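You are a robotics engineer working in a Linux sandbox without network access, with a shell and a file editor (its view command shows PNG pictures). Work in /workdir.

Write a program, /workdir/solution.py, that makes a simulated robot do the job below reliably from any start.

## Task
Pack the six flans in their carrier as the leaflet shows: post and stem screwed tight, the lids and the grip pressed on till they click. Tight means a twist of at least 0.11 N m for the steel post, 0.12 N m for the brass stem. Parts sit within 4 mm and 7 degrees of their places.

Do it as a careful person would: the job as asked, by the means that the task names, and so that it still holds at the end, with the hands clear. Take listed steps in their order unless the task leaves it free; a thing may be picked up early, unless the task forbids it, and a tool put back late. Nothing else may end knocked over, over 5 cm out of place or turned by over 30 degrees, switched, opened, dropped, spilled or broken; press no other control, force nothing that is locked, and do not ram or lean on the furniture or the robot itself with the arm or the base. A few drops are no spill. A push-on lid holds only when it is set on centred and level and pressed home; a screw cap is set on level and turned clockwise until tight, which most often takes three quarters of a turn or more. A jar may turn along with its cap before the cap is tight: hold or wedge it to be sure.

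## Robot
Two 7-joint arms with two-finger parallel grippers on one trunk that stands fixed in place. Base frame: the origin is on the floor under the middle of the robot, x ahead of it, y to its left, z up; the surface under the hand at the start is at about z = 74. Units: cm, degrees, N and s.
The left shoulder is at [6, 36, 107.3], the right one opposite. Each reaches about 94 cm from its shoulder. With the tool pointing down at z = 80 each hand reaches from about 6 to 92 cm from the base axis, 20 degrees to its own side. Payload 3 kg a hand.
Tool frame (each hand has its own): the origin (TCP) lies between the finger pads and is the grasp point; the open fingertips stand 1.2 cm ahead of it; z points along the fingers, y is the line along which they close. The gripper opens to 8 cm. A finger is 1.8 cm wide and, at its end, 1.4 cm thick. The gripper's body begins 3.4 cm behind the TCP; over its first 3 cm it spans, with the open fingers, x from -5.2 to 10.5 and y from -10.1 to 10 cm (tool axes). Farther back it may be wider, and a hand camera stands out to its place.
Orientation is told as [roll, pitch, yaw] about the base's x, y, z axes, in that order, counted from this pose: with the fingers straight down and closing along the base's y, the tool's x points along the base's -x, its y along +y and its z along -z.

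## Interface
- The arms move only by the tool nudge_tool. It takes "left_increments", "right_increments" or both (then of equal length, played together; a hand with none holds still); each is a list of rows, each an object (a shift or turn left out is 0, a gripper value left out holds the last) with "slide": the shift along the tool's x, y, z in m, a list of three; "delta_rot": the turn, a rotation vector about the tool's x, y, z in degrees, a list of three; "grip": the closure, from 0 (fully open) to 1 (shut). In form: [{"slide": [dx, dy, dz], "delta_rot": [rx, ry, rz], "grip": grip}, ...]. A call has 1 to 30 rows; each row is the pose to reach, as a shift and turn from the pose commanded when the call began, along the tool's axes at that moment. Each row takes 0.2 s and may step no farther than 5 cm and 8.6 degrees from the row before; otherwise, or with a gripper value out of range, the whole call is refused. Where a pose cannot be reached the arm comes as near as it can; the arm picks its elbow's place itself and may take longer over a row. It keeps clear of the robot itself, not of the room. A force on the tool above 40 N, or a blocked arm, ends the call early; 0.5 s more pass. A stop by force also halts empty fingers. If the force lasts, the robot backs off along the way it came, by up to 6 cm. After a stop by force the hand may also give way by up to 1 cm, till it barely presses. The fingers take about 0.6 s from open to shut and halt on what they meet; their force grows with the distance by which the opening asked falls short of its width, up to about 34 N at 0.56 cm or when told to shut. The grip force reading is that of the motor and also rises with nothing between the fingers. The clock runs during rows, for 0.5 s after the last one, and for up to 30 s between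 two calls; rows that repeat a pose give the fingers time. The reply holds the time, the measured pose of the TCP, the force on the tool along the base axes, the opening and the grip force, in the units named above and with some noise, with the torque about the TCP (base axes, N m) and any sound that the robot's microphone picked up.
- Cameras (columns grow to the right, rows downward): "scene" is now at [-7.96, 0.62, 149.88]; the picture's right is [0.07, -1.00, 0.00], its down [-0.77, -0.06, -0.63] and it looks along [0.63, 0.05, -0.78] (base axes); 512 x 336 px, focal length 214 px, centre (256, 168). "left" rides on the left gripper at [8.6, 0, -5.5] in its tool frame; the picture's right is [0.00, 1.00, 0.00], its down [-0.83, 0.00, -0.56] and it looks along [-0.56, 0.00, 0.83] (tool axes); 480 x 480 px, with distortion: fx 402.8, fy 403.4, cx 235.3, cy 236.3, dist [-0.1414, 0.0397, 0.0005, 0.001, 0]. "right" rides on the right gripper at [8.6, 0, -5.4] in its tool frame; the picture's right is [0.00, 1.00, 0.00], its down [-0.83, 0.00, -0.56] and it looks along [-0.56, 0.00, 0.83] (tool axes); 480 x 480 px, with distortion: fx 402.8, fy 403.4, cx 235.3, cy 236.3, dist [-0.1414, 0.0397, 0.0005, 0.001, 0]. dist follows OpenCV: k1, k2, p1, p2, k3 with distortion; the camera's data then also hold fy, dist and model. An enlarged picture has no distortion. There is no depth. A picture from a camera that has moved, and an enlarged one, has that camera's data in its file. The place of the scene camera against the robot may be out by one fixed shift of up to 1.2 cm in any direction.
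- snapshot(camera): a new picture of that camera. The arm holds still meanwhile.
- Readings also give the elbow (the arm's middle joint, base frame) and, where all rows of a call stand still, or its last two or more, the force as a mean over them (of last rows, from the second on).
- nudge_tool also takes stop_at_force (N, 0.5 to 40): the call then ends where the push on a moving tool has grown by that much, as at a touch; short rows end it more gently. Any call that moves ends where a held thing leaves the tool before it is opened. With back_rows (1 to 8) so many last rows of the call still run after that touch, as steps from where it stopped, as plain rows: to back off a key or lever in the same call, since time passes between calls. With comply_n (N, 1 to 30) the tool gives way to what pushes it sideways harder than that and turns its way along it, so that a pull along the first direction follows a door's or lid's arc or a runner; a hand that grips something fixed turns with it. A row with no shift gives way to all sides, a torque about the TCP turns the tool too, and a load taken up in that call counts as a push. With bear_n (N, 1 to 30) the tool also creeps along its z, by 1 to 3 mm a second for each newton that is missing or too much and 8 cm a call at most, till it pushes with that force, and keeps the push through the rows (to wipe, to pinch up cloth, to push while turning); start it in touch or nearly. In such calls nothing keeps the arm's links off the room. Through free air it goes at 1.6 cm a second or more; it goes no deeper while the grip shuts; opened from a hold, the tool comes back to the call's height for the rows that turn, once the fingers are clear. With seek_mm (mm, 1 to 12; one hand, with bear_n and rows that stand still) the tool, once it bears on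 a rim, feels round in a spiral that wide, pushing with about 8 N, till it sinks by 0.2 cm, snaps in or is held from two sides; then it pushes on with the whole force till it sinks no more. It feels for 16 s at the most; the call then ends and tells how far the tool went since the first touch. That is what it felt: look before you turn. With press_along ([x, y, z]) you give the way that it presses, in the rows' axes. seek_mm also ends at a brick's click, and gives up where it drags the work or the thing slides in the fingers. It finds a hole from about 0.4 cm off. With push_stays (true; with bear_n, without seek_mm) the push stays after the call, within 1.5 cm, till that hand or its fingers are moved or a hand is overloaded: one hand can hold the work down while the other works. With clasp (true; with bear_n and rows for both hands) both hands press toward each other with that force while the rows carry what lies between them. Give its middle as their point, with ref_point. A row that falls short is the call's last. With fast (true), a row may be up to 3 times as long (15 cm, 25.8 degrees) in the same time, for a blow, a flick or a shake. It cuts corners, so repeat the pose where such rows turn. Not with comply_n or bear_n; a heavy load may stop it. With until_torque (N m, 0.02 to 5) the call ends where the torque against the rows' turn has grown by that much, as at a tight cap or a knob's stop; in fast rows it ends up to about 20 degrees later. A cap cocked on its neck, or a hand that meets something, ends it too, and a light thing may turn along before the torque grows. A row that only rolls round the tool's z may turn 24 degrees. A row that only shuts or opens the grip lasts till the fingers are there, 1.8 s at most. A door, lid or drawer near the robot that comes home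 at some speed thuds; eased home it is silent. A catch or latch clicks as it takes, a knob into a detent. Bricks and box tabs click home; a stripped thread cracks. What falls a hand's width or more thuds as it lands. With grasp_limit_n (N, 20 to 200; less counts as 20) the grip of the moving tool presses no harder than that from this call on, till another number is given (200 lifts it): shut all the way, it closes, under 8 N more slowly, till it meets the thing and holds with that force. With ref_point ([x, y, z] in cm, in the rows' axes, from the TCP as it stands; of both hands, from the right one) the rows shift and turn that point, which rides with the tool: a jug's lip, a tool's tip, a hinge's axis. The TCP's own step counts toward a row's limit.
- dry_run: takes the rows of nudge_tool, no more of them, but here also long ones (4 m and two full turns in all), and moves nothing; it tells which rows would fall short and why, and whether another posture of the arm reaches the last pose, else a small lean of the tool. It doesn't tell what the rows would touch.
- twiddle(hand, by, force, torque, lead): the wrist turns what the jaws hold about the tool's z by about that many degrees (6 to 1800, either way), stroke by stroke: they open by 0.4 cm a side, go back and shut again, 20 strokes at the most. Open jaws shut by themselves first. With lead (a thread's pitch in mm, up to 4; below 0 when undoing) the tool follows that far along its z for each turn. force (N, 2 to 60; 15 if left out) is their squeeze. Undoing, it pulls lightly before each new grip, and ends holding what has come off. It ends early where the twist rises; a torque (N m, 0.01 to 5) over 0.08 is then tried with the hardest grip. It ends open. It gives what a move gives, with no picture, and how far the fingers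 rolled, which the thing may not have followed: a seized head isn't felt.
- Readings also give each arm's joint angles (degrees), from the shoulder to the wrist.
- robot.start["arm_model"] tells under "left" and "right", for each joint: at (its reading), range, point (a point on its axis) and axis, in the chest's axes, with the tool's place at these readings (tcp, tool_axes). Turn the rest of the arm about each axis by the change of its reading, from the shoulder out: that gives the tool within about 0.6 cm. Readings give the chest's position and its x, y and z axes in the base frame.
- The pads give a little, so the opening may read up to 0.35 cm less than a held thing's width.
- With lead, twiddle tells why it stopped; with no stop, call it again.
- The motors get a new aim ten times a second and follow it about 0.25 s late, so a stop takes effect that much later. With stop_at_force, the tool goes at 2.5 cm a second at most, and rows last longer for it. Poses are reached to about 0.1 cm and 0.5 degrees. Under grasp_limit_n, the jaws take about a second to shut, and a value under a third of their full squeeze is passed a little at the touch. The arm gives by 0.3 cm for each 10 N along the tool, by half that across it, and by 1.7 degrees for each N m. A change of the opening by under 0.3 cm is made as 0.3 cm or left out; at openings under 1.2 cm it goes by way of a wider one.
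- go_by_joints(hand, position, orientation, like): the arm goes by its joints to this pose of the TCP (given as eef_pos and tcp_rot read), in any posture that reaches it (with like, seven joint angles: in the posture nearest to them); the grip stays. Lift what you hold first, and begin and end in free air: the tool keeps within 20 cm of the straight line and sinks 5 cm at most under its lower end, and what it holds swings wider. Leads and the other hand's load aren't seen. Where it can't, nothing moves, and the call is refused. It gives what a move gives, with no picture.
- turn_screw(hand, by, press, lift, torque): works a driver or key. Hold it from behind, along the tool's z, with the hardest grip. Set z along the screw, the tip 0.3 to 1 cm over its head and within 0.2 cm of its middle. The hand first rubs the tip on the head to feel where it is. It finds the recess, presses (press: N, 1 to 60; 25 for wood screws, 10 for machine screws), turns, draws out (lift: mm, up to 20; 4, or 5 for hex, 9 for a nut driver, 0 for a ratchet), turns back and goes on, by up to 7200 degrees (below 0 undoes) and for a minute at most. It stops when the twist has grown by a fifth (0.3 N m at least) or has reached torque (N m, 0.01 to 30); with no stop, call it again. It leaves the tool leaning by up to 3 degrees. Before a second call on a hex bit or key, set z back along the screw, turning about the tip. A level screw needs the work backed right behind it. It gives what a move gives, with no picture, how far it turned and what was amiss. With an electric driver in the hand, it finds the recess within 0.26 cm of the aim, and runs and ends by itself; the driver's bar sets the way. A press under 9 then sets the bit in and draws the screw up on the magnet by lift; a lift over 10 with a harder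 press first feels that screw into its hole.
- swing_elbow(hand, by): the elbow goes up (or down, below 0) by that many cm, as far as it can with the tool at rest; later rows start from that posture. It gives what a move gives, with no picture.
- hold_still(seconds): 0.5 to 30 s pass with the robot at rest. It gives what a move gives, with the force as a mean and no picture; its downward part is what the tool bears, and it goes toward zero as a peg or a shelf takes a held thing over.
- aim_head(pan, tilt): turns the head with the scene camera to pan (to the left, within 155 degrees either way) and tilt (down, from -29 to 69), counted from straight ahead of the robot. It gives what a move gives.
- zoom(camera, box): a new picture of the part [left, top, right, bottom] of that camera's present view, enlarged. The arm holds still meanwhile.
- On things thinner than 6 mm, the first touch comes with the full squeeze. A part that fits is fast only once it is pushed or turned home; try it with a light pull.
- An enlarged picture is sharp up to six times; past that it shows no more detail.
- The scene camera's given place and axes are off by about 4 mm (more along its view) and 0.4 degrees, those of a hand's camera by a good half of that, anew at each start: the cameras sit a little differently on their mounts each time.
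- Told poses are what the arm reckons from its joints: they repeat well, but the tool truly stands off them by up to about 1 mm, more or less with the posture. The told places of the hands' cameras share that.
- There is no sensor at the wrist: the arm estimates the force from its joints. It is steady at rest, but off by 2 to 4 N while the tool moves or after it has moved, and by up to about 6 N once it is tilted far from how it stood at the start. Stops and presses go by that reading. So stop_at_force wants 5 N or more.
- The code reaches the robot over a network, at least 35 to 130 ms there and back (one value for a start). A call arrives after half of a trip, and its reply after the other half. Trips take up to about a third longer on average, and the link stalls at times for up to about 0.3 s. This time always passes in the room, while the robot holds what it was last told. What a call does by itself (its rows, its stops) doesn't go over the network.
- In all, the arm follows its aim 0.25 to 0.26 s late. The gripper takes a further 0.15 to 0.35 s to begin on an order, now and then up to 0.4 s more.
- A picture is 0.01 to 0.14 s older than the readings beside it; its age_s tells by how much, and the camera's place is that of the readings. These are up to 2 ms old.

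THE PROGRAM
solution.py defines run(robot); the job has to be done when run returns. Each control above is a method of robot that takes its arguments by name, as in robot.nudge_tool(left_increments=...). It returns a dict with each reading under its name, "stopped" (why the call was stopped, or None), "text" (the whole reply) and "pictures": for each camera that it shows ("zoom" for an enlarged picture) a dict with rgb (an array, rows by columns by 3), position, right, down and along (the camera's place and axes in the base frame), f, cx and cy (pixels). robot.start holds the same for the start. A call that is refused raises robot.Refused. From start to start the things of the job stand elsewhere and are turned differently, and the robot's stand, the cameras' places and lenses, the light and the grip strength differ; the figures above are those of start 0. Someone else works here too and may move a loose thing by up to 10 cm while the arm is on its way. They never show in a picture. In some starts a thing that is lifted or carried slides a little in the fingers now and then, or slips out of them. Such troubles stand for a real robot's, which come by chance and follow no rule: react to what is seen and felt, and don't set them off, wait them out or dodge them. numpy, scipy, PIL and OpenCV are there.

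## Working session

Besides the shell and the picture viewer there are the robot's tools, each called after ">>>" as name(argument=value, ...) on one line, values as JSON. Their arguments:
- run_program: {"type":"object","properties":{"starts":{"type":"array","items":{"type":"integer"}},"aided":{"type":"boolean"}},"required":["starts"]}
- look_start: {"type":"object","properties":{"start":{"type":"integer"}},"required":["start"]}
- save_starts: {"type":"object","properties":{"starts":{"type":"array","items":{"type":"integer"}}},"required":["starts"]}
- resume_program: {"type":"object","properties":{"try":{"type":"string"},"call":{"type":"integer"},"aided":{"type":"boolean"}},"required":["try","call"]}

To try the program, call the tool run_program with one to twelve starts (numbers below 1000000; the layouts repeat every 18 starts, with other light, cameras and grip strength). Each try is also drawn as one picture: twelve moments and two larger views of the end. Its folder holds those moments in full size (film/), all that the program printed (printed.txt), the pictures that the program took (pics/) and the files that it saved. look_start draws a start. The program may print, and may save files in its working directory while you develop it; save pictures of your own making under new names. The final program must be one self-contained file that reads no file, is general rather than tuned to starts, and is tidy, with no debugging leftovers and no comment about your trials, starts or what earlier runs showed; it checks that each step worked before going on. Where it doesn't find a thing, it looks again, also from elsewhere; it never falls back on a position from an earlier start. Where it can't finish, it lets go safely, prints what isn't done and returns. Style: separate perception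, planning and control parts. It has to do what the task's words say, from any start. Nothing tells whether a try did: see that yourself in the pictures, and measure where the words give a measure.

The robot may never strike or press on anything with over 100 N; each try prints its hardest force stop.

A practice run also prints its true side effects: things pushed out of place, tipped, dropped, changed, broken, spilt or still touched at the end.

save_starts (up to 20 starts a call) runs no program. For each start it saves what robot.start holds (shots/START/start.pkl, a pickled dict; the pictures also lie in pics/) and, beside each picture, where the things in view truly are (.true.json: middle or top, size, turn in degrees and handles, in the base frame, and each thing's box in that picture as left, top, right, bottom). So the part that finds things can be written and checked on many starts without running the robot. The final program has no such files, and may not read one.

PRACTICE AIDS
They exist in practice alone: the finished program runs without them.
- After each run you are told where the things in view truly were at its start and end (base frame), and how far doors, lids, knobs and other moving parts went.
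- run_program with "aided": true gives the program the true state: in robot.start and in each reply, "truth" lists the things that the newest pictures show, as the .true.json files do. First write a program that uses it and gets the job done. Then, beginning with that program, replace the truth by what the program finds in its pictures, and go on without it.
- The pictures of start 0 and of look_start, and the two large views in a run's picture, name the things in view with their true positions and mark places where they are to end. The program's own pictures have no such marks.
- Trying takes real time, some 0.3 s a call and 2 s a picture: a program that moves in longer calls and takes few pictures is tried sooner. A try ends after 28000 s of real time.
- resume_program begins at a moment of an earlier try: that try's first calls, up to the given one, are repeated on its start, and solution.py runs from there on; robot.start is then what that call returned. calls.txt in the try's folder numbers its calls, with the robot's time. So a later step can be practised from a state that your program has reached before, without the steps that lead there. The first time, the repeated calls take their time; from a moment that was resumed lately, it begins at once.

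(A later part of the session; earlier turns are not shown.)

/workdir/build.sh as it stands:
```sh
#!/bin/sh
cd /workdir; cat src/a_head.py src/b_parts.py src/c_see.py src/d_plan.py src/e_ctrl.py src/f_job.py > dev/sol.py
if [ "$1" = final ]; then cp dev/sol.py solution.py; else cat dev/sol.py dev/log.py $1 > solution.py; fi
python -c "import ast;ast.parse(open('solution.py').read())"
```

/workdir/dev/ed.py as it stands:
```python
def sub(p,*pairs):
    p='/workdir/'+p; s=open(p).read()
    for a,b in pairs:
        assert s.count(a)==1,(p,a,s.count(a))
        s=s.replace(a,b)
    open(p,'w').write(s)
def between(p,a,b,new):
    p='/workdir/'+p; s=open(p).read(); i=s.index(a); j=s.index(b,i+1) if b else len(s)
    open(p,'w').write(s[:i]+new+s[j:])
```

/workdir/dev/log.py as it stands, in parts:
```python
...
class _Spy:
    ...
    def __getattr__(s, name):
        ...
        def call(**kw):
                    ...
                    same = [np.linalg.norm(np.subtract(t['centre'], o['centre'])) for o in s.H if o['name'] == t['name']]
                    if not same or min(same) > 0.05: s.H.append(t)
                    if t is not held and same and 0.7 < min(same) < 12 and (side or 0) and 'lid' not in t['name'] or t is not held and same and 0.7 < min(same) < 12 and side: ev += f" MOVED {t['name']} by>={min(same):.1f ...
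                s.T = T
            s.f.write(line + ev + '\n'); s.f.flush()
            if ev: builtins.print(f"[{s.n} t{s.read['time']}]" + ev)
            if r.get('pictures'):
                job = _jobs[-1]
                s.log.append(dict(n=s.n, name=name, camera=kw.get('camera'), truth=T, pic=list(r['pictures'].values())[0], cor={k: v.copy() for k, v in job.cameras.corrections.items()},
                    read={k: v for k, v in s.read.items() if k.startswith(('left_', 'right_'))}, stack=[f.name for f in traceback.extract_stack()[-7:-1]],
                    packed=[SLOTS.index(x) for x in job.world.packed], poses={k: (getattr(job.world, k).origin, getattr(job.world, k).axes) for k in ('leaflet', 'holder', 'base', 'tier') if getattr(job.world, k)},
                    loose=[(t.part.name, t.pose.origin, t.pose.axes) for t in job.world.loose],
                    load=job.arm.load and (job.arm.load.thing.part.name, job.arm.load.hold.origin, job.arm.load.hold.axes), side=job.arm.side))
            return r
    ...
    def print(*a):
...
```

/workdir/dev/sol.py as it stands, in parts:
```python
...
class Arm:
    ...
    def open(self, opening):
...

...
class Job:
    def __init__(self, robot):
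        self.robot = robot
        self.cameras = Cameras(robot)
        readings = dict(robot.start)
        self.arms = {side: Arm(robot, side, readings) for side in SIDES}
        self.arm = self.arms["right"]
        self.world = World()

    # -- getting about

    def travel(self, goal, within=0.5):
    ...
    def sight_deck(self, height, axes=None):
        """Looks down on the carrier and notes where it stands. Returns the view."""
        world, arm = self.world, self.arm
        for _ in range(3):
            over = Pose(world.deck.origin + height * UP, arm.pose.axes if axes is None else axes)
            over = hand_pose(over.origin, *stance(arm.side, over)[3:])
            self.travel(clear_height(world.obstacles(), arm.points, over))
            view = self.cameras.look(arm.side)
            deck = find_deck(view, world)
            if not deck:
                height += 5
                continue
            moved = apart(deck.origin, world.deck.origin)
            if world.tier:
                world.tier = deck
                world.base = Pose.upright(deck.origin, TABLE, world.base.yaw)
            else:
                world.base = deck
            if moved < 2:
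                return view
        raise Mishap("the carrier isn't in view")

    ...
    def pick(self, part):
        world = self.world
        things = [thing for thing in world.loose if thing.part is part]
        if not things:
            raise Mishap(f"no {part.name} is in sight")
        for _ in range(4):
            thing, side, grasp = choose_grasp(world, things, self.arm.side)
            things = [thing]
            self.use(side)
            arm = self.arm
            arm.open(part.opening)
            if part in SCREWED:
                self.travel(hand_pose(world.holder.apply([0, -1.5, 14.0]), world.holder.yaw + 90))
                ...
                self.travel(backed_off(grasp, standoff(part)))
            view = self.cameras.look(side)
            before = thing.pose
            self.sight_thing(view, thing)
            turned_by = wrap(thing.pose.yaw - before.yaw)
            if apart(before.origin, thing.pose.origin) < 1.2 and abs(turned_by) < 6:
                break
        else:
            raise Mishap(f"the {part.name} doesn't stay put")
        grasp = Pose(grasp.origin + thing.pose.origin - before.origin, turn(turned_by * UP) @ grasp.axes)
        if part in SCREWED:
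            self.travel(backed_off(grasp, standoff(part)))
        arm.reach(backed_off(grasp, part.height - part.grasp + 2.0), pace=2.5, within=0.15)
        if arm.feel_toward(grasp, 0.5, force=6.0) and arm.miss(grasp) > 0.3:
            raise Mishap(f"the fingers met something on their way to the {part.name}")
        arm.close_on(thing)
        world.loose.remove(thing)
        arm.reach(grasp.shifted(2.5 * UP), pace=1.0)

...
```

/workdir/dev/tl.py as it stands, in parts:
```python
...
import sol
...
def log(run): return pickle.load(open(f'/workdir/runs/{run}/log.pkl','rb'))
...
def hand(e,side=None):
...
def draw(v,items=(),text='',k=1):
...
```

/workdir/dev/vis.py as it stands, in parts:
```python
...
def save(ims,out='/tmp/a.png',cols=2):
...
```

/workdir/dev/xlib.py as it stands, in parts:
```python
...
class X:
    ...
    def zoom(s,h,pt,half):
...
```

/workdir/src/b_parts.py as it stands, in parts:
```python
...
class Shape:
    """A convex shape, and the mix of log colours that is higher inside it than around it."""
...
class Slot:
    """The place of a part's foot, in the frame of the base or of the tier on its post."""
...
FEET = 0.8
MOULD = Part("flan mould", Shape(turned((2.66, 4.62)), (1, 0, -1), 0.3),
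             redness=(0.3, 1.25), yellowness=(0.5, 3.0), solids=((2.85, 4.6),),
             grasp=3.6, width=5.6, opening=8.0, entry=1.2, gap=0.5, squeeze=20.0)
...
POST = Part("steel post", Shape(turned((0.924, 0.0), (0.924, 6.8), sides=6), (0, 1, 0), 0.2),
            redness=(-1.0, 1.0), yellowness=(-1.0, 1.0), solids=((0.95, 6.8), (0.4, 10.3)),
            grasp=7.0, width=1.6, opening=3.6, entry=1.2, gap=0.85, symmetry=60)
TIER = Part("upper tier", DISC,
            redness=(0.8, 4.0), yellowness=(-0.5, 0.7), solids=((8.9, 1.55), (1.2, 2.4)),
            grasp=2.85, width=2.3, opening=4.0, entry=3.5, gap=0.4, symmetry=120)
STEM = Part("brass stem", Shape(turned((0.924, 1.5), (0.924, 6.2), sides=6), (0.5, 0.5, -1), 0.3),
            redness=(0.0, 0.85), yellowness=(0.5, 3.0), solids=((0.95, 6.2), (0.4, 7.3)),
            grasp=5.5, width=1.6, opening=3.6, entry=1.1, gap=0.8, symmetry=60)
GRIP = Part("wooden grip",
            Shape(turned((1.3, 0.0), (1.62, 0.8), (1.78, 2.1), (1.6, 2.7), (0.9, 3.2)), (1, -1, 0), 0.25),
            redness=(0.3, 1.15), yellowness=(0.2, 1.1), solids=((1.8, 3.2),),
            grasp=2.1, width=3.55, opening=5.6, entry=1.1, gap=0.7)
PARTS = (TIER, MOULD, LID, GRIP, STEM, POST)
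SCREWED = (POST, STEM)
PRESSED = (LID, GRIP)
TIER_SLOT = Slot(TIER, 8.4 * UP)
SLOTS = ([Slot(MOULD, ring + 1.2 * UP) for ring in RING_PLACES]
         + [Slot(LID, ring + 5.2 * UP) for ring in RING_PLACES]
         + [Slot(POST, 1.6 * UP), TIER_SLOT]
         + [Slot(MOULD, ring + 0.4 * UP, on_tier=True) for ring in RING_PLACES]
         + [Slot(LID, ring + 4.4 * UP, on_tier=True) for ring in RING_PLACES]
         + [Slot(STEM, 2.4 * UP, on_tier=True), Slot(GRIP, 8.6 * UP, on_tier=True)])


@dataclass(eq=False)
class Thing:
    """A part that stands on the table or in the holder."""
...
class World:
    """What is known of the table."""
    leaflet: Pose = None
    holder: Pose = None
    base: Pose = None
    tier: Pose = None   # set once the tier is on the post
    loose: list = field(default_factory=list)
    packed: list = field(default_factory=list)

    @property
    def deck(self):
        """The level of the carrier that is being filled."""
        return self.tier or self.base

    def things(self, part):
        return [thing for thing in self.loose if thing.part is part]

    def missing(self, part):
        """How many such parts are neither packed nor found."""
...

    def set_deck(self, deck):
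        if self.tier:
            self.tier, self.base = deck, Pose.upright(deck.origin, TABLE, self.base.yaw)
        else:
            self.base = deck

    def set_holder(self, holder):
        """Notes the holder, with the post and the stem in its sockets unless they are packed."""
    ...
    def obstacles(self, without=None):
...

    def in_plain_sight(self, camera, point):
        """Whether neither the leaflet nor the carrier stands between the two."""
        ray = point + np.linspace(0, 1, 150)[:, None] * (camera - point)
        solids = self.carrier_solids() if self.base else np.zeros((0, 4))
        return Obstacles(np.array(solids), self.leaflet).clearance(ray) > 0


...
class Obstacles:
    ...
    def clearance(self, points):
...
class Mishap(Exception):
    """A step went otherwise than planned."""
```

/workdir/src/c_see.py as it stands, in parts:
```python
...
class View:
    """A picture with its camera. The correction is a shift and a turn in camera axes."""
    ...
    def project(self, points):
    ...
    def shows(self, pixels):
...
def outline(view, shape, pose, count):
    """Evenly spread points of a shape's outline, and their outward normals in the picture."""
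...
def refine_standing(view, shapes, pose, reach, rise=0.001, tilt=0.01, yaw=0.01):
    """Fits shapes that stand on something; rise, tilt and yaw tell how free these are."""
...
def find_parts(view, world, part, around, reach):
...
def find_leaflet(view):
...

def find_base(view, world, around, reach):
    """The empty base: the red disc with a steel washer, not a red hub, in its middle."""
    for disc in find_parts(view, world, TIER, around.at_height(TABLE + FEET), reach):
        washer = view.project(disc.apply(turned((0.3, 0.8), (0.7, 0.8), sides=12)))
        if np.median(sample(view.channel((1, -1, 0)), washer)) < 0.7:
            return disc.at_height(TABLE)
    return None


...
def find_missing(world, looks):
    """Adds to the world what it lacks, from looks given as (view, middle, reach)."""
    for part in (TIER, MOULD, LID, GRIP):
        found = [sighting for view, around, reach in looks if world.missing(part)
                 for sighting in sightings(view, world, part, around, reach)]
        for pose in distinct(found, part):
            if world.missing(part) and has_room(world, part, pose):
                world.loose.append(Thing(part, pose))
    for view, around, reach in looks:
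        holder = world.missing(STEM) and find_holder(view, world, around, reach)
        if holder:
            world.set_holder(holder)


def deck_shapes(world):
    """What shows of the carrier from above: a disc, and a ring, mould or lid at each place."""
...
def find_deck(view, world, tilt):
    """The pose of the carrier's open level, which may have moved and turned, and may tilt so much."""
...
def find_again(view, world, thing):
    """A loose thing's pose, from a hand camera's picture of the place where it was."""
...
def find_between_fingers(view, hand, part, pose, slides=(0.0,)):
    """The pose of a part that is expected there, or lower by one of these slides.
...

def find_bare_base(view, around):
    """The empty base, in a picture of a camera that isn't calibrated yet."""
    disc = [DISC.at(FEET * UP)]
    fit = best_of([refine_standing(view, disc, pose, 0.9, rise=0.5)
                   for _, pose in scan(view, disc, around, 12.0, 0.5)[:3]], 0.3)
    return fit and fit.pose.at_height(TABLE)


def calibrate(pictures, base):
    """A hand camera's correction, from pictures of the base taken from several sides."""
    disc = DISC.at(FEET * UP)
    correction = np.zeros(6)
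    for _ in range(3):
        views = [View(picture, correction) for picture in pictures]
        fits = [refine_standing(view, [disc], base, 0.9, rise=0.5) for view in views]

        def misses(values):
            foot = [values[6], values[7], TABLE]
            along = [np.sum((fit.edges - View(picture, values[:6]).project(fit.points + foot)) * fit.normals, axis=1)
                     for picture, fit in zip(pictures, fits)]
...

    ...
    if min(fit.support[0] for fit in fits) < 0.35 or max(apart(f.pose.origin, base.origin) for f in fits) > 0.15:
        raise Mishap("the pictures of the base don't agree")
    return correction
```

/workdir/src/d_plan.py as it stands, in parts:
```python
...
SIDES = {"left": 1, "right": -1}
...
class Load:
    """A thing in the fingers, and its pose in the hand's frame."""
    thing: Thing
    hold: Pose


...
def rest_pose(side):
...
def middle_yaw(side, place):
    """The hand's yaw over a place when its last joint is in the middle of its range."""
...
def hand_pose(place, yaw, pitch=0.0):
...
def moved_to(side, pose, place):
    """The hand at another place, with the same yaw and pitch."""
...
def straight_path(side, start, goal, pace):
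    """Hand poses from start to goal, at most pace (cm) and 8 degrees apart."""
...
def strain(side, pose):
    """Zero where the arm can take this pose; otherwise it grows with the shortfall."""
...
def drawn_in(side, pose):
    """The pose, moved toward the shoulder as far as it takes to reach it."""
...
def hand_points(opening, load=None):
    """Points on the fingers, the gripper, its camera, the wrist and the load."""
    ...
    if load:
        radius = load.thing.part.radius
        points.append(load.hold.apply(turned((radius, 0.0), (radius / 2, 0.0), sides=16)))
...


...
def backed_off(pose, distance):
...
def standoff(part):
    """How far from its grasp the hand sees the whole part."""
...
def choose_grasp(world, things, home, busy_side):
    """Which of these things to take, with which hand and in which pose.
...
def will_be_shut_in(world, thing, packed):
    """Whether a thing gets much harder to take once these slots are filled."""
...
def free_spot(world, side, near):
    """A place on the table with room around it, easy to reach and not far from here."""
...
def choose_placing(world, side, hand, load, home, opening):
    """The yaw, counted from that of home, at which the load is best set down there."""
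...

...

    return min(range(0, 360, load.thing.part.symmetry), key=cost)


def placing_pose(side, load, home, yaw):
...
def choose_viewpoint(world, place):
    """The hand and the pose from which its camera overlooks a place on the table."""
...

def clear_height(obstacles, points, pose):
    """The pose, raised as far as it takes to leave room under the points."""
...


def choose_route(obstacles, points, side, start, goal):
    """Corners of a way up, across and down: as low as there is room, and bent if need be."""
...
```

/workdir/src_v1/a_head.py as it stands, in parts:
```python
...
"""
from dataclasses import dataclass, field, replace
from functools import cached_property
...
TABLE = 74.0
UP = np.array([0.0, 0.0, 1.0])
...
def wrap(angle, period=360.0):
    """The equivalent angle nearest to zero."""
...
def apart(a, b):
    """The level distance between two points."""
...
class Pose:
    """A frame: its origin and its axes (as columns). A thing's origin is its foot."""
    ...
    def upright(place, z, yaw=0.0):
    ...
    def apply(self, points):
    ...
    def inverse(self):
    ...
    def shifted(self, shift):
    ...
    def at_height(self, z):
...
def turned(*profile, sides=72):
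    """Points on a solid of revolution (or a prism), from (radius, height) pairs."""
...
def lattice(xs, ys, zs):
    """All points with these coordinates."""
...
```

```bash
cd /workdir && cat > src/e_ctrl.py <<'E'
# ---------------------------------------------------------------------------
# Control
# ---------------------------------------------------------------------------

TO_TOOL = np.array([-1.0, 1.0, -1.0])   # from the hand's frame to the robot's tool frame
FINGERTIP = 1.2
THREAD_PITCH_MM = 1.25
TIGHT = 0.22
PRESSES = (12, 17, 22, 26, 30)


class Cameras:
    """Takes pictures, each with the correction found for its camera."""

    def __init__(self, robot):
        self.robot = robot
        self.corrections = {name: np.zeros(6) for name in ("scene", *SIDES)}

    def aim(self, pan, tilt):
        self.robot.aim_head(pan=pan, tilt=tilt)

    def look(self, camera):
        return View(self.robot.snapshot(camera=camera)["pictures"][camera], self.corrections[camera])

    def enlarge(self, wide, points):
        """An enlarged scene picture of the part of the wide one that shows these points."""
        pixels = np.clip(wide.project(points), 0, wide.size)
        box = [int(value) for value in (*pixels.min(axis=0), *pixels.max(axis=0))]
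        return View(self.robot.zoom(camera="scene", box=box)["pictures"]["zoom"], self.corrections["scene"])


class Arm:
    """One arm with its gripper. Both arms share the newest readings."""

    def __init__(self, robot, side, readings):
        self.robot, self.side, self.readings = robot, side, readings
        self.load = None
        self.clicked = False    # whether a click was heard since the load was taken

    @property
    def pose(self):
        axes = Rotation.from_euler("xyz", self.readings[f"{self.side}_tcp_rot"], degrees=True).as_matrix()
        return Pose(np.array(self.readings[f"{self.side}_eef_pos"], float), axes)

    @property
    def opening(self):
        return self.readings[f"{self.side}_gripper_width"]

    @property
    def points(self):
        return hand_points(self.opening, self.load)

    def grips(self, part):
        return abs(self.opening - part.width) < 0.25 + 0.12 * part.width

    def command(self, control, **arguments):
        try:
            reply = control(**arguments)
        except self.robot.Refused as refusal:
            raise Mishap(f"the {self.side} arm refused a move: {refusal}") from refusal
        self.readings.update(reply)
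        self.clicked |= bool(re.search(r"heard.*(snap|click)", reply["text"]))
        if self.load and not self.grips(self.load.part):
            name, self.load = self.load.part.name, None
            raise Mishap(f"the {name} slipped out of the fingers")
        return reply

    def send(self, rows, **options):
        return self.command(self.robot.nudge_tool, **{f"{self.side}_increments": rows}, **options)

    def move(self, goal, pace, **options):
        """Moves straight toward a pose. Returns why it was stopped, or None."""
        for _ in range(4):
            back = self.pose.inverse()
            steps = [back @ pose for pose in straight_path(self.side, self.pose, goal, pace)]
            rows = [{"slide": (TO_TOOL * step.origin / 100).tolist(),
                     "delta_rot": (TO_TOOL * Rotation.from_matrix(step.axes).as_rotvec(degrees=True)).tolist()}
                    for step in steps[:30]]
            stopped = self.send(rows, **options)["stopped"]
            if stopped or len(steps) <= 30:
                break
        return stopped

    def miss(self, goal):
        """How far the fingers, or a point 7 cm from them, are from where the goal has them."""
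        marks = np.vstack([np.zeros(3), np.diag([7.0, 7.0, -7.0])])
        return float(np.linalg.norm(self.pose.apply(marks) - goal.apply(marks), axis=1).max())

    def reach(self, goal, pace=4.0, within=0.5):
        """Goes to a pose through free air."""
        for _ in range(3):
            if self.miss(goal) > within:
                stopped = self.move(goal, pace)
                if stopped:
                    raise Mishap(f"the {self.side} arm was stopped: {stopped}")
        if self.miss(goal) > within + 0.5:
            raise Mishap(f"the {self.side} arm fell short of its aim")

    def rise_to(self, z):
        if z > self.pose.z + 0.3:
            self.move(self.pose.at_height(z), pace=2.0)

    def feel_toward(self, goal, pace, force=5.0):
        """Moves slowly toward a pose. Returns whether it met something on the way."""
        return bool(self.move(goal, pace, stop_at_force=force))

    def set_opening(self, opening):
        self.load = None
        if abs(self.opening - opening) > 0.25:
            self.send([{"grip": float(np.clip(1 - opening / 8, 0, 1))}])

    def close_on(self, thing):
        self.send([{"grip": 1.0}], grasp_limit_n=thing.part.squeeze)
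        if not self.grips(thing.part):
            raise Mishap(f"the fingers missed the {thing.part.name}")
        hold = self.pose.inverse() @ thing.pose
        self.load = Load(thing.part, Pose(hold.origin * [1, 0, 1], hold.axes), thing.pose)
        self.clicked = False

    def press(self, force, **options):
        """Pushes straight down with this force."""
        if self.pose.tilt > 3:
            options["press_along"] = (TO_TOOL * (-UP @ self.pose.axes)).tolist()
        self.send([{}] * 6, bear_n=force, **options)

    def press_home(self):
        """Pushes harder and harder till the load clicks. Returns whether it did."""
        for force in PRESSES:
            if not self.clicked:
                self.press(force, comply_n=2)
        return self.clicked

    def screw_down(self):
        """Turns what is between the fingers clockwise and lets go. Returns whether it came tight."""
        self.load = None
        for _ in range(3):
            stopped = self.command(self.robot.twiddle, hand=self.side, by=1800, force=20,
                                   torque=TIGHT, lead=THREAD_PITCH_MM)["stopped"]
            if stopped:
                return "torque asked" in stopped
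        return False


class Hands:
    """Both arms: one works while the other rests out of its way."""

    def __init__(self, robot, world):
        readings = dict(robot.start)
        self.world = world
        self.arms = {side: Arm(robot, side, readings) for side in SIDES}
        self.arm = self.arms["left"]

    def spread(self):
        for side, arm in self.arms.items():
            arm.reach(rest_pose(side))

    def travel(self, goal, within=0.5):
        arm = self.arm
        for corner in choose_route(self.world.obstacles(), arm.points, arm.side, arm.pose, goal):
            arm.reach(corner, 3.0 if arm.load else 4.0)
        arm.reach(goal, within=within)

    def rest(self):
        self.travel(rest_pose(self.arm.side))

    def use(self, side):
        if side != self.arm.side:
            self.rest()
            self.arm = self.arms[side]
        return self.arm


E
cat > src/f_job.py <<'E'
# ---------------------------------------------------------------------------
# The job: looking
# ---------------------------------------------------------------------------

HEAD_AIMS = ((0, 48), (12, 44), (-12, 44), (0, 54))
QUARTERS = [Pose.upright((x, y), TABLE) for x in (41, 79) for y in (32, -32)]
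PATCHES = lattice([40, 60, 80], [-48, -16, 16, 48], [TABLE])


class Scout:
    """Takes the cameras where they are needed and keeps the world up to date."""

    def __init__(self, robot, hands, world):
        self.cameras, self.hands, self.world = Cameras(robot), hands, world

    def get_bearings(self):
        """Calibrates all cameras on the base, and finds the parts."""
        self.hands.spread()
        self.sight_fixtures()
        for side in SIDES:
            self.calibrate_hand(side)
        self.hands.rest()
        base = self.world.base
        wide = self.sight_fixtures()
        shift = base.origin - self.world.base.origin
        if np.linalg.norm(shift) < 3.5:
            self.cameras.corrections["scene"][:3] += shift @ wide.axes
            self.world.base, self.world.leaflet = base, self.world.leaflet.shifted(shift)
        self.survey()

    def sight_fixtures(self):
        cameras, world = self.cameras, self.world
        for aim in HEAD_AIMS:
            cameras.aim(*aim)
            wide = cameras.look("scene")
            leaflet = find_leaflet(cameras.enlarge(wide, lattice([68, 104], [-45, 45], [TABLE, 102])))
            base = leaflet and find_base(cameras.enlarge(wide, lattice([32, 100], [-42, 42], [TABLE])), leaflet)
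            if base:
                world.leaflet, world.base = leaflet, base
                return wide
        raise Mishap("the leaflet or the base is nowhere to be seen")

    def calibrate_hand(self, side):
        self.hands.use(side)
        for height in (14, 16, 18):
            pictures = [self.sight_bare_base(height, SIDES[side] * swing) for swing in (110, 0, -110)]
            correction = calibrate(pictures, self.world.base)
            if correction is not None:
                self.cameras.corrections[side] = correction
                self.sight_deck(height, self.hands.arm.pose)
                return
        raise Mishap(f"the {side} camera's pictures of the base don't agree")

    def sight_bare_base(self, height, swing):
        world, side = self.world, self.hands.arm.side
        for higher in (0, 0, 3, 6):
            over = world.base.origin + (height + higher) * UP
            self.hands.travel(drawn_in(side, hand_pose(over, middle_yaw(side, over) + swing)))
            view = self.cameras.look(side)
            base = find_bare_base(view, world.base)
            if base:
                world.base = base
                if apart(base.origin, over) < 2.5:
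                    return view.picture
        raise Mishap(f"the {side} camera doesn't show the base")

    def survey(self):
        """Finds the loose things anew, as far as the head can see them."""
        self.hands.rest()
        cameras, world = self.cameras, self.world
        wide = cameras.look("scene")
        world.loose = [thing for thing in world.loose
                       if thing.part in SCREWED or not world.in_plain_sight(wide.position, thing.pose.origin + UP, 2.0)]
        find_missing(world, [(cameras.enlarge(wide, quarter.apply(lattice([-24, 24], [-38, 38], [0, 6]))),
                              quarter, (21, 34)) for quarter in QUARTERS])

    def search(self, near):
        """Looks for missing things with the hands' cameras, beginning at this place."""
        world = self.world
        for place in [near, *sorted(PATCHES, key=lambda patch: (patch[1] * near[1] < 0, apart(patch, near)))]:
            if not any(world.missing(part) for part in PARTS):
                return
            around = Pose.upright(place, TABLE)
            side, viewpoint = choose_viewpoint(world, around.origin)
            self.hands.use(side)
            self.hands.travel(viewpoint)
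            find_missing(world, [(self.cameras.look(side), around, 18)])

    def sight_deck(self, height, like=None):
        """Looks down on the carrier, with the hand turned like that, and notes where it stands."""
        world, arm = self.world, self.hands.arm
        if not like:
            middle = middle_yaw(arm.side, world.deck.origin)
            like = hand_pose(world.deck.origin, middle + np.clip(wrap(arm.pose.yaw - middle), -120, 120))
        for _ in range(4):
            over = moved_to(arm.side, like, world.deck.origin + height * UP)
            self.hands.travel(drawn_in(arm.side, clear_height(world.obstacles(), arm.points, over)))
            view = self.cameras.look(arm.side)
            if arm.load:
                self.sight_load(view)
            deck = find_deck(view, world, tilt=2.0 if world.tier else 0.01)
            if not deck:
                height += 4
                continue
            world.set_deck(deck)
            if apart(deck.origin, over.origin) < 1.0:
                return view
        raise Mishap("the carrier isn't in view")

    def sight_thing(self, thing):
        """Notes where a loose thing stands now."""
        world = self.world
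        pose = find_again(self.cameras.look(self.hands.arm.side), world, thing)
        if not pose:
            world.forget(thing)
            raise Mishap(f"the {thing.part.name} isn't where it was")
        if thing.part in SCREWED:
            world.set_holder(pose @ thing.pose.inverse() @ world.holder)
        thing.pose = pose

    def still_stands(self, thing):
        """Whether a thing is under the open fingers, where it was seen last."""
        arm = self.hands.arm
        pose = find_between_fingers(self.cameras.look(arm.side), arm.pose, thing.part, thing.pose)
        return pose is not None and apart(pose.origin, thing.pose.origin) < 0.5

    def sight_load(self, view=None):
        """Notes how the load sits in the fingers. Returns how far it has slid."""
        arm = self.hands.arm
        view, load = view or self.cameras.look(arm.side), arm.load
        pose = find_between_fingers(view, arm.pose, load.part, arm.pose @ load.hold, np.arange(-0.4, 2.4, 0.05))
        if not pose or load.part in SCREWED:
            return 0.0
        before, load.hold = load.hold, arm.pose.inverse() @ pose
        return before.z - load.hold.z


# ---------------------------------------------------------------------------
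# The job: packing
# ---------------------------------------------------------------------------

ATTEMPTS = 5
TIER_SKEW = 2.0


class Packer:
    """Takes the leaflet's steps one by one, and checks each of them."""

    def __init__(self, robot):
        self.world = World()
        self.hands = Hands(robot, self.world)
        self.scout = Scout(robot, self.hands, self.world)

    @property
    def arm(self):
        return self.hands.arm

    def run(self):
        to_do = list(SLOTS)
        try:
            self.scout.get_bearings()
            self.scout.search(self.world.base.origin + [14, 0, 0])
            for slot in SLOTS:
                self.pack(slot)
                to_do.remove(slot)
            print("The six flans are packed.")
        except Mishap as mishap:
            print(f"Giving up: {mishap}. Not done: {', '.join(slot.part.name for slot in to_do)}.")
        self.leave()

    def pack(self, slot):
        for attempt in range(ATTEMPTS):
            try:
                if attempt:
                    self.recover()
                if slot not in self.world.packed:
                    self.keep_grip_free(slot)
                    self.pick(slot.part, self.world.home(slot))
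                    self.seat(slot)
                self.check(slot)
                return
            except Mishap as mishap:
                print(f"Setback: {mishap}.")
        raise Mishap(f"the {slot.part.name} isn't in its place after {ATTEMPTS} attempts")

    # -- taking and putting down

    def pick(self, part, home=None):
        thing, grasp = self.approach(part, home)
        arm = self.arm
        arm.reach(backed_off(grasp, part.height - part.grasp + 2.0), pace=2.5, within=0.15)
        if part not in SCREWED and not self.scout.still_stands(thing):
            self.world.forget(thing)
            raise Mishap(f"the {part.name} isn't under the fingers")
        if arm.feel_toward(grasp, 0.5, force=6.0) and arm.miss(grasp) > 0.3:
            raise Mishap(f"the fingers met something on their way to the {part.name}")
        self.world.loose.remove(thing)
        arm.close_on(thing)
        arm.reach(grasp.shifted(2.5 * UP), pace=1.0)
        if self.scout.sight_load() > 0.5:
            raise Mishap(f"the {part.name} slid in the fingers")

    def approach(self, part, home):
        """Brings an open hand over such a part. Returns the thing and the grasp for it."""
        world = self.world
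        things = world.things(part)
        if not things:
            raise Mishap(f"no {part.name} is in sight")
        for _ in range(4):
            thing, side, grasp = choose_grasp(world, things, home, self.arm.side)
            things, before = [thing], thing.pose
            self.hands.use(side).set_opening(part.opening)
            self.hands.travel(holder_viewpoint(side, world.holder) if part in SCREWED
                              else backed_off(grasp, standoff(part)))
            self.scout.sight_thing(thing)
            if apart(thing.pose.origin, before.origin) < 1.2 and abs(wrap(thing.pose.yaw - before.yaw)) < 6:
                grasp = thing.pose @ before.inverse() @ grasp
                self.hands.travel(backed_off(grasp, standoff(part)), within=1.5)
                return thing, grasp
        raise Mishap(f"the {part.name} doesn't stay put")

    def set_down(self, place):
        """Stands the load on the table or in the holder."""
        arm, load, part = self.arm, self.arm.load, self.arm.load.part
        yaw = choose_placing(self.world, arm.side, arm.pose, load, place, part.opening)
        goal = placing_pose(arm.side, load, place, yaw)
        if arm.miss(goal.at_height(arm.pose.z)) > 0.6 or arm.pose.z > goal.z + 3:
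            self.hands.travel(goal.shifted(3.0 * UP), within=0.15)
        arm.feel_toward(goal.shifted(-0.3 * UP), 0.3)
        arm.set_opening(part.opening)
        self.world.loose.append(Thing(part, place @ Pose.upright((0, 0), 0, yaw)))
        arm.reach(backed_off(goal, part.height - part.grasp + 2.5), pace=2.0)

    def keep_grip_free(self, slot):
        """Before a level is built, moves the grip aside if that level would shut it in."""
        world = self.world
        built = {SLOTS[0]: SLOTS[:SLOTS.index(TIER_SLOT)], TIER_SLOT: SLOTS[:-1]}.get(slot)
        if built and any(will_be_shut_in(world, grip, built) for grip in world.things(GRIP)):
            self.pick(GRIP)
            self.set_down(free_spot(world, self.arm.side, self.arm.pose.origin))

    # -- fitting

    def seat(self, slot):
        """Sets the load in its slot, makes it fast and lets go of it."""
        world, arm, part = self.world, self.arm, slot.part
        release = min(part.opening, part.width + 1.3)
        yaw = choose_placing(world, arm.side, arm.pose, arm.load, world.home(slot), release)

        def goal():
            return placing_pose(arm.side, arm.load, world.home(slot), yaw)

        if part is not TIER:
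            self.scout.sight_deck(13.0, goal())
        self.hands.travel(goal().shifted((part.entry + 0.9) * UP))
        self.scout.sight_load()
        arm.reach(goal().shifted((part.entry + 0.6) * UP), within=0.13)
        arm.feel_toward(goal().shifted(-0.6 * UP), 0.25)
        print(part.name, 'gap', round(arm.pose.z - goal().z, 2))  #DBG
        if arm.pose.z - goal().z > part.gap and not arm.clicked:
            arm.press(9, seek_mm=4)
            print('Seek', part.name, round(arm.pose.z - goal().z, 2))  #DBG
            if arm.pose.z - goal().z > part.gap and not arm.clicked:
                raise Mishap(f"the {part.name} doesn't find its seat")
        if part in PRESSED and not arm.press_home():
            raise Mishap(f"the {part.name} didn't click")
        world.pack(slot)
        if part in SCREWED and arm.screw_down():
            world.tight.append(slot)
        arm.set_opening(release)
        arm.rise_to(world.home(slot).z + part.height + 2.2)

    def take_hold(self, slot, yaw):
        """Closes the fingers on a part that is in its slot already."""
        arm, part, home = self.arm, slot.part, self.world.home(slot)
        grasp = hand_pose(home.origin + part.grasp * UP, yaw)
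        self.hands.travel(backed_off(grasp, part.height - part.grasp + 3.0), within=0.15)
        arm.set_opening(part.width + 1.5)
        if arm.feel_toward(grasp, 0.5, force=6.0) and arm.miss(grasp) > 0.4:
            raise Mishap(f"the fingers met something on their way to the {part.name}")
        arm.send([{"grip": 1.0}], grasp_limit_n=part.squeeze)
        if not arm.grips(part):
            raise Mishap(f"the fingers missed the {part.name}")

    def let_go(self, slot):
        self.arm.set_opening(slot.part.width + 1.3)
        self.arm.rise_to(self.world.home(slot).z + slot.part.height + 3.0)

    # -- checking

    def check(self, slot):
        if slot.part in SCREWED:
            self.check_screwed(slot)
        elif slot.part is TIER:
            self.line_up_tier(slot)
        else:
            self.check_by_sight(slot)
        if slot is LAST_LID_SLOT:
            self.line_up_tier(slot)

    def check_by_sight(self, slot):
        for height in (17.0, 21.0):
            view = self.scout.sight_deck(height)
            if shows_at(view, slot.part, self.world.home(slot)):
                return
        if slot.part not in PRESSED:
            self.world.packed.remove(slot)
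        raise Mishap(f"the {slot.part.name} doesn't show in its place")

    def check_screwed(self, slot):
        """Touches the top of the post or stem to feel that it is down, and tightens it if need be."""
        world, arm = self.world, self.arm
        for _ in range(2):
            top = moved_to(arm.side, arm.pose, world.home(slot).origin + (slot.part.height + FINGERTIP) * UP)
            self.hands.travel(top.shifted(1.2 * UP))
            arm.set_opening(0.0)
            arm.feel_toward(top.shifted(-0.7 * UP), 0.2)
            proud = arm.pose.z - top.z
            print(slot.part.name, 'proud', round(proud, 2))  #DBG
            arm.rise_to(top.z + 2.0)
            self.scout.sight_deck(17.0)
            if abs(proud) < 0.35 and slot in world.tight:
                return
            print('Again', slot.part.name, round(proud, 2))  #DBG
            self.take_hold(slot, arm.pose.yaw)
            if arm.screw_down():
                world.tight.append(slot)
            self.let_go(slot)
        raise Mishap(f"the {slot.part.name} isn't screwed down tight")

    def line_up_tier(self, handle):
        """Turns the tier, by its hub or by a lid's knob, till its rings stand over those of the base."""
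        world, arm = self.world, self.arm
        for _ in range(4):
            yaw = arm.pose.yaw
            self.scout.sight_deck(17.0)
            skew = wrap(world.tier.yaw - world.base.yaw, 120)
            print('Skew' if abs(skew) > TIER_SKEW else 'skew', round(skew, 1))  #DBG
            if abs(skew) < TIER_SKEW:
                return
            self.take_hold(handle, yaw)
            post = Pose(world.tier.origin)
            arm.feel_toward(post @ Pose.upright((0, 0), 0, -skew) @ post.inverse() @ arm.pose, 0.1, force=8.0)
            self.let_go(handle)
        raise Mishap("the tier doesn't line up with the base")

    # -- setbacks

    def clear_hand(self):
        """Puts back what the hand holds, and lifts it clear."""
        arm = self.arm
        if arm.load:
            if apart(arm.pose.origin, arm.load.source.origin) > 2:
                arm.rise_to(arm.pose.z + arm.load.part.entry + 1.0)
            self.set_down(arm.load.source)
        arm.set_opening(float(np.clip(arm.opening + 1.2, 3.0, 8.0)))
        arm.rise_to(min(arm.pose.z + 7.0, rest_pose(arm.side).z))

    def recover(self):
        self.clear_hand()
        here = self.arm.pose.origin
        self.scout.survey()
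        self.scout.search(here)

    def leave(self):
        try:
            if self.world.base:
                self.clear_hand()
                self.hands.rest()
        except Mishap as mishap:
            print(f"The hand isn't back at rest: {mishap}.")


def run(robot):
    Packer(robot).run()
E
cat > /tmp/e.py <<'E'
exec(open('dev/ed.py').read())
sub('src/a_head.py',("from dataclasses","import re\nfrom dataclasses"))
sub('src/b_parts.py',
("    packed: list = field(default_factory=list)\n","    packed: list = field(default_factory=list)\n    tight: list = field(default_factory=list)\n"),
('''    def set_deck(self, deck):''','''    def forget(self, thing):
        """Drops a thing that wasn't found. The post and the stem are only ever found together."""
        self.loose = [other for other in self.loose
                      if other is not thing and not (thing.part in SCREWED and other.part in SCREWED)]

    def pack(self, slot):
        self.packed.append(slot)
        if slot is TIER_SLOT:
            self.tier = self.home(slot)

    def set_deck(self, deck):'''),
("def in_plain_sight(self, camera, point):","def in_plain_sight(self, camera, point, margin=0.0):"),
("self.leaflet).clearance(ray) > 0","self.leaflet).clearance(ray) > margin"),
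('''Slot(GRIP, 8.6 * UP, on_tier=True)])
''','''Slot(GRIP, 8.6 * UP, on_tier=True)])
LAST_LID_SLOT = SLOTS[-3]
'''))
between('src/c_see.py','def find_base(','        washer =','''def find_base(view, leaflet):
    """The empty base: the red disc with a steel washer, not a red hub, in its middle."""
    for disc in find_parts(view, World(leaflet), TIER, Pose.upright((62, 0), TABLE + FEET), (30, 45)):
''')
sub('src/c_see.py',
('''        raise Mishap("the pictures of the base don't agree")
''','''        return None
'''),
('''def find_bare_base(''','''def shows_at(view, part, home):
    """Whether the part shows in its place. Its top may lean a little with the loose tier."""
    fit = refine_standing(view, [part.shape], home, 0.5)
    print(' shows', fit.support.round(2), round(apart(fit.pose.origin, home.origin), 2))  #DBG
    return fit.support[0] > 0.35 and apart(fit.pose.origin, home.origin) < 0.6


def find_bare_base('''))
sub('src/d_plan.py',
('''    """A thing in the fingers, and its pose in the hand's frame."""
    thing: Thing
    hold: Pose
''','''    """A part in the fingers, its pose in the hand's frame, and where it stood before."""
    part: Part
    hold: Pose
    source: Pose
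'''),("load.thing.part.radius","load.part.radius"),("load.thing.part.symmetry","load.part.symmetry"),
('''def clear_height(''','''def holder_viewpoint(side, holder):
    """A pose from which the hand's camera sees the holder broadside."""
    poses = [holder @ hand_pose([0, -1.5 * way, 14.0], 90 * way) for way in (1, -1)]
    return drawn_in(side, min(poses, key=lambda pose: abs(pose.yaw) + 10 * strain(side, drawn_in(side, pose))))


def clear_height('''))
sub('src/e_ctrl.py',('''        arm = self.arm
        for corner in choose_route(self.world.obstacles(), arm.points, arm.side, arm.pose, goal):
''','''        arm = self.arm
        if arm.miss(goal) <= within:
            return
        for corner in choose_route(self.world.obstacles(), arm.points, arm.side, arm.pose, goal):
'''))
s=open('dev/log.py').read()
s=s.replace('job.cameras','job.scout.cameras').replace('load.thing.part','load.part').replace('Job.','Packer.')
open('dev/log.py','w').write(s)
open('build.sh','w').write('''#!/bin/sh
cd /workdir; cat src/a_head.py src/b_parts.py src/c_see.py src/d_plan.py src/e_ctrl.py src/f_job.py > dev/sol.py
if [ "$1" = final ]; then grep -v '#DBG' dev/sol.py > solution.py; else cat dev/sol.py dev/log.py $1 > solution.py; fi
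python -c "import ast;ast.parse(open('solution.py').read())"
''')
E
python /tmp/e.py && ./build.sh && python -m pyflakes dev/sol.py; cat dev/t5.py
```

```text
import sys,glob,pickle,time; sys.path.insert(0,'dev')
from sol import *
np.set_printoptions(suppress=True,precision=1,linewidth=200)
class Cam:
    def __init__(s,L): s.q=[L[5],L[0],*L[1:5]]
    def look(s,c): return None
    def enlarge(s,w,p): return View(s.q.pop(0)['pic'],np.zeros(6))
import sol,builtins
for f in sorted(glob.glob('runs/011_*/log.pkl')):
    L=pickle.load(open(f,'rb')); j=Job.__new__(Job); j.world=World(); j.cameras=Cam(L); t=time.time()
    out=[]; sol.print=lambda *a: out.append(a[1])
    j.survey_fixtures(); j.survey_parts(); w=j.world
    shift=np.array(L[0]['truth'][0]['centre'])-w.base.origin; shift[2]=0
    print(f,out,w.leaflet.origin,shift,round(time.time()-t,1))
    w.leaflet,w.holder,w.base=w.leaflet.shifted(shift),w.holder.shifted(shift),w.base.shifted(shift)
    for th in w.loose: th.pose=th.pose.shifted(shift)
    pickle.dump([(k,getattr(w,k).origin,getattr(w,k).axes) for k in ("leaflet","holder","base")]+[(x.part.name,x.pose.origin,x.pose.axes) for x in w.loose],open(f.replace("log","world"),"wb"))
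    side="right"; t=time.time(); s=""; gc=[]
    for th in w.loose:
        d=min(apart(x["centre"],th.pose.origin) for x in L[0]["truth"] if th.part.name.split()[-1] in x["name"])
        if d>0.7 and (d<5 or th.part is not LID): print("   off",th.part.name,th.pose.origin,round(d,1))
    for slot in SLOTS:
        try: th,side,g=choose_grasp(w,[x for x in w.loose if x.part is slot.part],side)
        except Mishap as m: s+=' !!'+str(m); continue
        gr=[x for x in w.loose if x.part is GRIP][0]; gc.append(grasp_cost(w,gr))
        gaps=w.obstacles(without=th).gaps(g.apply(hand_points(th.part.opening)))
        w.loose.remove(th); load=Load(th,g.inverse()@th.pose); rel=min(th.part.opening,th.part.width+1.3)
        yaw=choose_placing(w,side,g,load,w.home(slot),rel); goal=placing_pose(load,w.home(slot),yaw)
        r=choose_route(w.obstacles(),hand_points(th.part.width,load),side,g.shifted(2.5*UP),goal.shifted(2*UP))
        if g.tilt>1 or gaps[:-1].min()<2 or len(r)>3: s+=f" {th.part.name.split()[-1][:2]}{side[0].upper()}:{g.tilt:.0f}°,{gaps[:-1].min():.1f}/{w.obstacles().clearance(goal.apply(hand_points(rel))):.1f},z{r[0].z:.0f}{'b' if len(r)>3 else ''}"
        w.packed.append(slot)
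        if slot.part is TIER: w.tier=w.home(slot)
    print(s,round(time.time()-t,1),np.array(gc) if max(gc)>10 else '')
python3.13: No module named pyflakes
```

```bash
cd /workdir && cat > /tmp/e.py <<'E'
exec(open('dev/ed.py').read())
sub('src/c_see.py',("holder = world.missing(STEM) and find_holder","holder = (world.missing(STEM) or world.missing(POST)) and find_holder"))
sub('src/f_job.py',
('''        self.scout = Scout(robot, self.hands, self.world)
''','''        self.scout = Scout(robot, self.hands, self.world)
        self.last_hold = None   # the side and pose of the hand that let go of the last part
'''),
('''        release = min(part.opening, part.width + 1.3)
        yaw = choose_placing(world, arm.side, arm.pose, arm.load, world.home(slot), release)
''','''        yaw = choose_placing(world, arm.side, arm.pose, arm.load, world.home(slot), part.width + RELEASE)
'''),
('''        arm.set_opening(release)
        arm.rise_to(world.home(slot).z + part.height + 2.2)
''','''        self.let_go(slot)
'''),
("TIER_SKEW = 2.0\n","RELEASE = 1.3\nTIER_SKEW = 2.0\n"),
("self.take_hold(slot, arm.pose.yaw)","self.take_hold(slot)"))
between('src/f_job.py','    def take_hold(','    # -- checking','''    def let_go(self, slot):
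        arm = self.arm
        self.last_hold = (arm.side, arm.pose)
        arm.set_opening(slot.part.width + RELEASE)
        arm.rise_to(self.world.home(slot).z + slot.part.height + 2.4)

    def take_hold(self, slot):
        """Closes the fingers again on the part that was let go last."""
        (side, like), part = self.last_hold, slot.part
        arm = self.hands.use(side)
        grasp = moved_to(side, like, self.world.home(slot).origin + part.grasp * UP)
        arm.set_opening(part.opening)
        self.hands.travel(grasp.shifted((part.height - part.grasp + 2.4) * UP), within=0.15)
        if arm.feel_toward(grasp, 0.5, force=6.0) and arm.miss(grasp) > 0.4:
            raise Mishap(f"the fingers met something on their way to the {part.name}")
        arm.pinch(part)

''')
between('src/f_job.py','    def line_up_tier(','    # -- setbacks','''    def line_up_tier(self, handle):
        """Turns the tier, by its hub or by a lid's knob, till its rings stand over those of the base."""
        world = self.world
        for _ in range(3):
            print('Skew' if abs(world.skew) > TIER_SKEW else 'skew', round(world.skew, 1))  #DBG
            if abs(world.skew) < TIER_SKEW:
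                return
            self.take_hold(handle)
            post = Pose(world.tier.origin)
            back = post @ Pose.upright((0, 0), 0, -world.skew) @ post.inverse()
            self.arm.feel_toward(back @ self.arm.pose, 0.1, force=8.0)
            self.let_go(handle)
            self.scout.sight_deck(17.0)
        if abs(world.skew) > 2 * TIER_SKEW:
            raise Mishap("the tier doesn't line up with the base")

''')
between('src/f_job.py','    def check(self','    def check_by_sight','''    def check(self, slot):
        if slot.part in SCREWED:
            self.check_screwed(slot)
        else:
            self.check_by_sight(slot)
        if slot in (TIER_SLOT, LAST_LID_SLOT):
            self.line_up_tier(slot)

''')
sub('src/f_job.py',('''        if slot.part not in PRESSED:
            self.world.packed.remove(slot)''','''        if slot.part is MOULD:
            self.world.packed.remove(slot)'''))
sub('src/e_ctrl.py',('''    def close_on(self, thing):
        self.send([{"grip": 1.0}], grasp_limit_n=thing.part.squeeze)
        if not self.grips(thing.part):
            raise Mishap(f"the fingers missed the {thing.part.name}")
''','''    def pinch(self, part):
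        self.send([{"grip": 1.0}], grasp_limit_n=part.squeeze)
        if not self.grips(part):
            raise Mishap(f"the fingers missed the {part.name}")

    def close_on(self, thing):
        self.pinch(thing.part)
'''))
sub('src/b_parts.py',('''    def things(self, part):''','''    @property
    def skew(self):
        """How far the tier's rings are turned from those of the base."""
        return wrap(self.tier.yaw - self.base.yaw, 120)

    def things(self, part):'''))
E
python /tmp/e.py && ./build.sh && cat > dev/t5.py <<'E'
exec(open('dev/tl.py').read())
for f in sorted(glob.glob('runs/011_*/world.pkl')):
    W=pickle.load(open(f,'rb')); w=World(**{k:Pose(o,a) for k,o,a in W[:3]},loose=[Thing(PARTS[k],Pose(o,a)) for k,o,a in W[3:]])
    side="right"; t=time.time(); s=f[9:16]
    for slot in SLOTS:
        try: th,side,g=choose_grasp(w,w.things(slot.part),w.home(slot),side)
        except Mishap as m: s+=' !!'+str(m); continue
        gaps=w.obstacles(without=th).gaps(g.apply(hand_points(th.part.opening)))
        w.loose.remove(th); load=Load(th.part,g.inverse()@th.pose,th.pose); rel=th.part.width+1.3
        yaw=choose_placing(w,side,g,load,w.home(slot),rel); goal=placing_pose(side,load,w.home(slot),yaw)
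        if g.tilt>1 or gaps[:-1].min()<1.5 or strain(side,goal): s+=f" {th.part.name.split()[-1][:2]}{side[0].upper()}:{g.tilt:.0f}°,{gaps[:-1].min():.1f}/{w.obstacles().clearance(goal.apply(hand_points(rel))):.1f}{' STRAIN' if strain(side,goal) else ''}"
        w.pack(slot)
    print(s,round(time.time()-t,1), round(holder_viewpoint('right',w.holder).yaw))
for p in PATCHES[::3]:
    sd,v=choose_viewpoint(w,p); print(p,sd,v.origin,round(v.yaw))
E
python dev/t5.py; cat > dev/t8.py <<'E'
exec(open('dev/tl.py').read())
MID={'flan mould':2.3,'lid':1.15,'steel post':5.15,'upper tier':1.2,'brass stem':3.65,'wooden grip':1.6}
res={}; rng=np.random.default_rng(0)
for run in sorted(sum((glob.glob('runs/'+a) for a in sys.argv[1:]),[])):
  for e in log(run[5:]):
    if e['load'] and e['camera']!='scene':
        v=view(e); p=PARTS[e['load'][0]]; H=hand(e); hold=Pose(*e['load'][1:])
        T=[t for t in e['truth'] if t['name'].split()[-1]==p.name.split()[-1]]
        t=min(T,key=lambda t:np.linalg.norm(H.origin-t['centre']),default=None)
        if not t or np.linalg.norm(H.origin-t['centre'])>4: continue
        true=H.inverse().apply(t['centre'])
        for sl in (0,rng.uniform(0.3,1.5)):
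            f=find_between_fingers(v,H,p,(H@hold).shifted(sl*UP),np.arange(-0.4,2.4,0.05))
            res.setdefault((p.name,sl>0),[]).append((H.inverse()@f).apply([0,0,MID[p.name]])-true if f else np.full(3,np.nan))
for k,r in res.items():
    r=np.array(r); print(k,len(r),'none',np.isnan(r[:,0]).sum(),np.nanmean(r,0),np.nanstd(r,0),np.nanmax(np.abs(r),0))
E
python dev/t8.py '013_*' 012_start20
```

```text
start20 moR:19°,1.8/2.9 liL:4°,18.8/1.0 grR:13°,2.0/2.0 2.0 0
start21 moR:19°,2.0/2.9 1.1 -1
start22 grL:4°,0.3/2.0 1.4 5
start24 liL:4°,10.0/1.0 grR:19°,0.4/2.1 1.0 -5
start25 1.0 5
start26 liL:4°,20.3/1.0 liR:4°,3.1/1.0 1.4 9
start27 moR:4°,3.6/2.9 moR:19°,4.6/2.9 liR:4°,3.6/1.0 grL:13°,1.0/2.0 1.4 -16
start28 liL:4°,6.4/1.0 liL:13°,2.7/1.1 1.1 6
start29 moR:13°,2.4/3.0 liL:4°,14.0/1.0 grR:4°,1.4/2.0 0.8 -11
start30 liL:4°,19.4/1.0 0.9 5
start31 moR:13°,17.5/3.0 0.8 -4
start32 moR:4°,14.4/3.0 liR:19°,1.6/1.1 grR:0°,0.6/2.0 1.1 6
[ 40. -48.  74.] right [ 34.36 -50.05 101.  ] 20
[ 40. -16.  74.] right [ 37.  -21.2 101. ] 60
[40. 16. 74.] left [ 37.   21.2 101. ] -60
[40. 48. 74.] left [ 34.36  50.05 101.  ] -20
('flan mould', False) 98 none 0 [-0.05 -0.01  0.04] [0.06 0.06 0.06] [0.25 0.16 0.32]
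('flan mould', True) 98 none 0 [-0.05 -0.01  0.03] [0.06 0.06 0.07] [0.25 0.16 0.33]
('lid', False) 80 none 1 [ 0.04 -0.02  0.05] [0.06 0.09 0.05] [0.17 0.26 0.2 ]
('lid', True) 80 none 0 [ 0.04 -0.02  0.04] [0.06 0.09 0.06] [0.22 0.26 0.26]
('steel post', False) 16 none 7 [-0.01  0.02 -0.58] [0.06 0.1  0.58] [0.13 0.16 1.2 ]
('steel post', True) 16 none 8 [-0.02  0.03  0.59] [0.06 0.08 0.55] [0.14 0.15 1.32]
('upper tier', False) 8 none 3 [-0.01  0.02 -0.12] [0.06 0.06 0.13] [0.08 0.12 0.23]
('upper tier', True) 8 none 4 [-0.02 -0.   -0.18] [0.05 0.03 0.03] [0.08 0.04 0.23]
('brass stem', False) 16 none 1 [-0.   -0.02 -0.89] [0.06 0.1  0.73] [0.1  0.18 1.65]
('brass stem', True) 16 none 2 [ 0.   -0.02 -0.42] [0.06 0.1  0.83] [0.1  0.2  1.65]
('wooden grip', False) 16 none 0 [-0.02  0.03  0.06] [0.07 0.07 0.04] [0.19 0.21 0.15]
('wooden grip', True) 16 none 0 [-0.02  0.03  0.06] [0.07 0.07 0.04] [0.19 0.21 0.15]
```

```bash
cd /workdir && cat > dev/t7.py <<'E'
exec(open('dev/tl.py').read())
ims=[]
for run in sorted(glob.glob('runs/013_*'))+['runs/012_start20']:
  for e in log(run[5:]):
    if e['load'] and e['camera']!='scene' and e['load'][0]=='upper tier':
        v=view(e); H=hand(e); pose=H@Pose(*e['load'][1:])
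        sh=deck_shapes(World(tier=pose))+[Shape(turned((0.45,2.4)),(-1,0,0),0.2)]
        f=refine_standing(v,sh,pose,0.3,rise=0.3,yaw=5)
        visb=[v.shows(v.project(pose.apply(outline(v,s,pose,120)[0]))).mean() for s in sh]
        print(f.support,np.array(visb),(f.pose.origin-pose.origin)@H.axes)
        ims.append(cv2.resize(draw(v,[(s,pose) for s in sh]),(400,400),interpolation=cv2.INTER_AREA))
vis.save(ims,cols=4)
E
python dev/t7.py
```

```text
[0.12 0.6  0.04 0.98 0.47 0.62 0.21 0.33] [0.37 0.97 0.86 1.   0.82 0.99 0.86 1.  ] [ 0.06  0.07 -0.28]
[0.17 0.15 0.38 0.36 0.91 0.12 0.33 0.38] [0.42 1.   0.91 1.   0.88 1.   0.91 1.  ] [ 0.07  0.03 -0.09]
[0.13 0.1  0.11 0.18 0.03 0.47 0.14 1.  ] [0.29 0.91 0.82 0.81 0.72 0.97 0.86 1.  ] [ 0.02 -0.07  0.05]
[0.12 0.12 0.22 0.2  0.22 0.25 0.27 1.  ] [0.29 0.93 0.83 0.82 0.72 0.93 0.84 1.  ] [-0.02 -0.03  0.08]
[0.23 0.11 0.03 0.21 0.05 0.19 0.24 1.  ] [0.38 1.   0.92 1.   0.86 0.93 0.84 1.  ] [0.1  0.04 0.06]
[0.16 0.1  0.05 0.08 0.06 0.21 0.12 1.  ] [0.31 0.97 0.86 0.88 0.77 0.92 0.84 1.  ] [ 0.08 -0.07  0.06]
[0.21 0.03 0.16 0.38 0.16 0.2  0.19 1.  ] [0.37 0.57 0.57 0.54 0.53 0.61 0.6  1.  ] [ 0.04  0.02 -0.  ]
[0.1  0.58 0.09 0.67 0.82 0.62 0.12 0.48] [0.35 0.97 0.86 1.   0.8  1.   0.87 1.  ] [ 0.09 -0.03 -0.17]
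```

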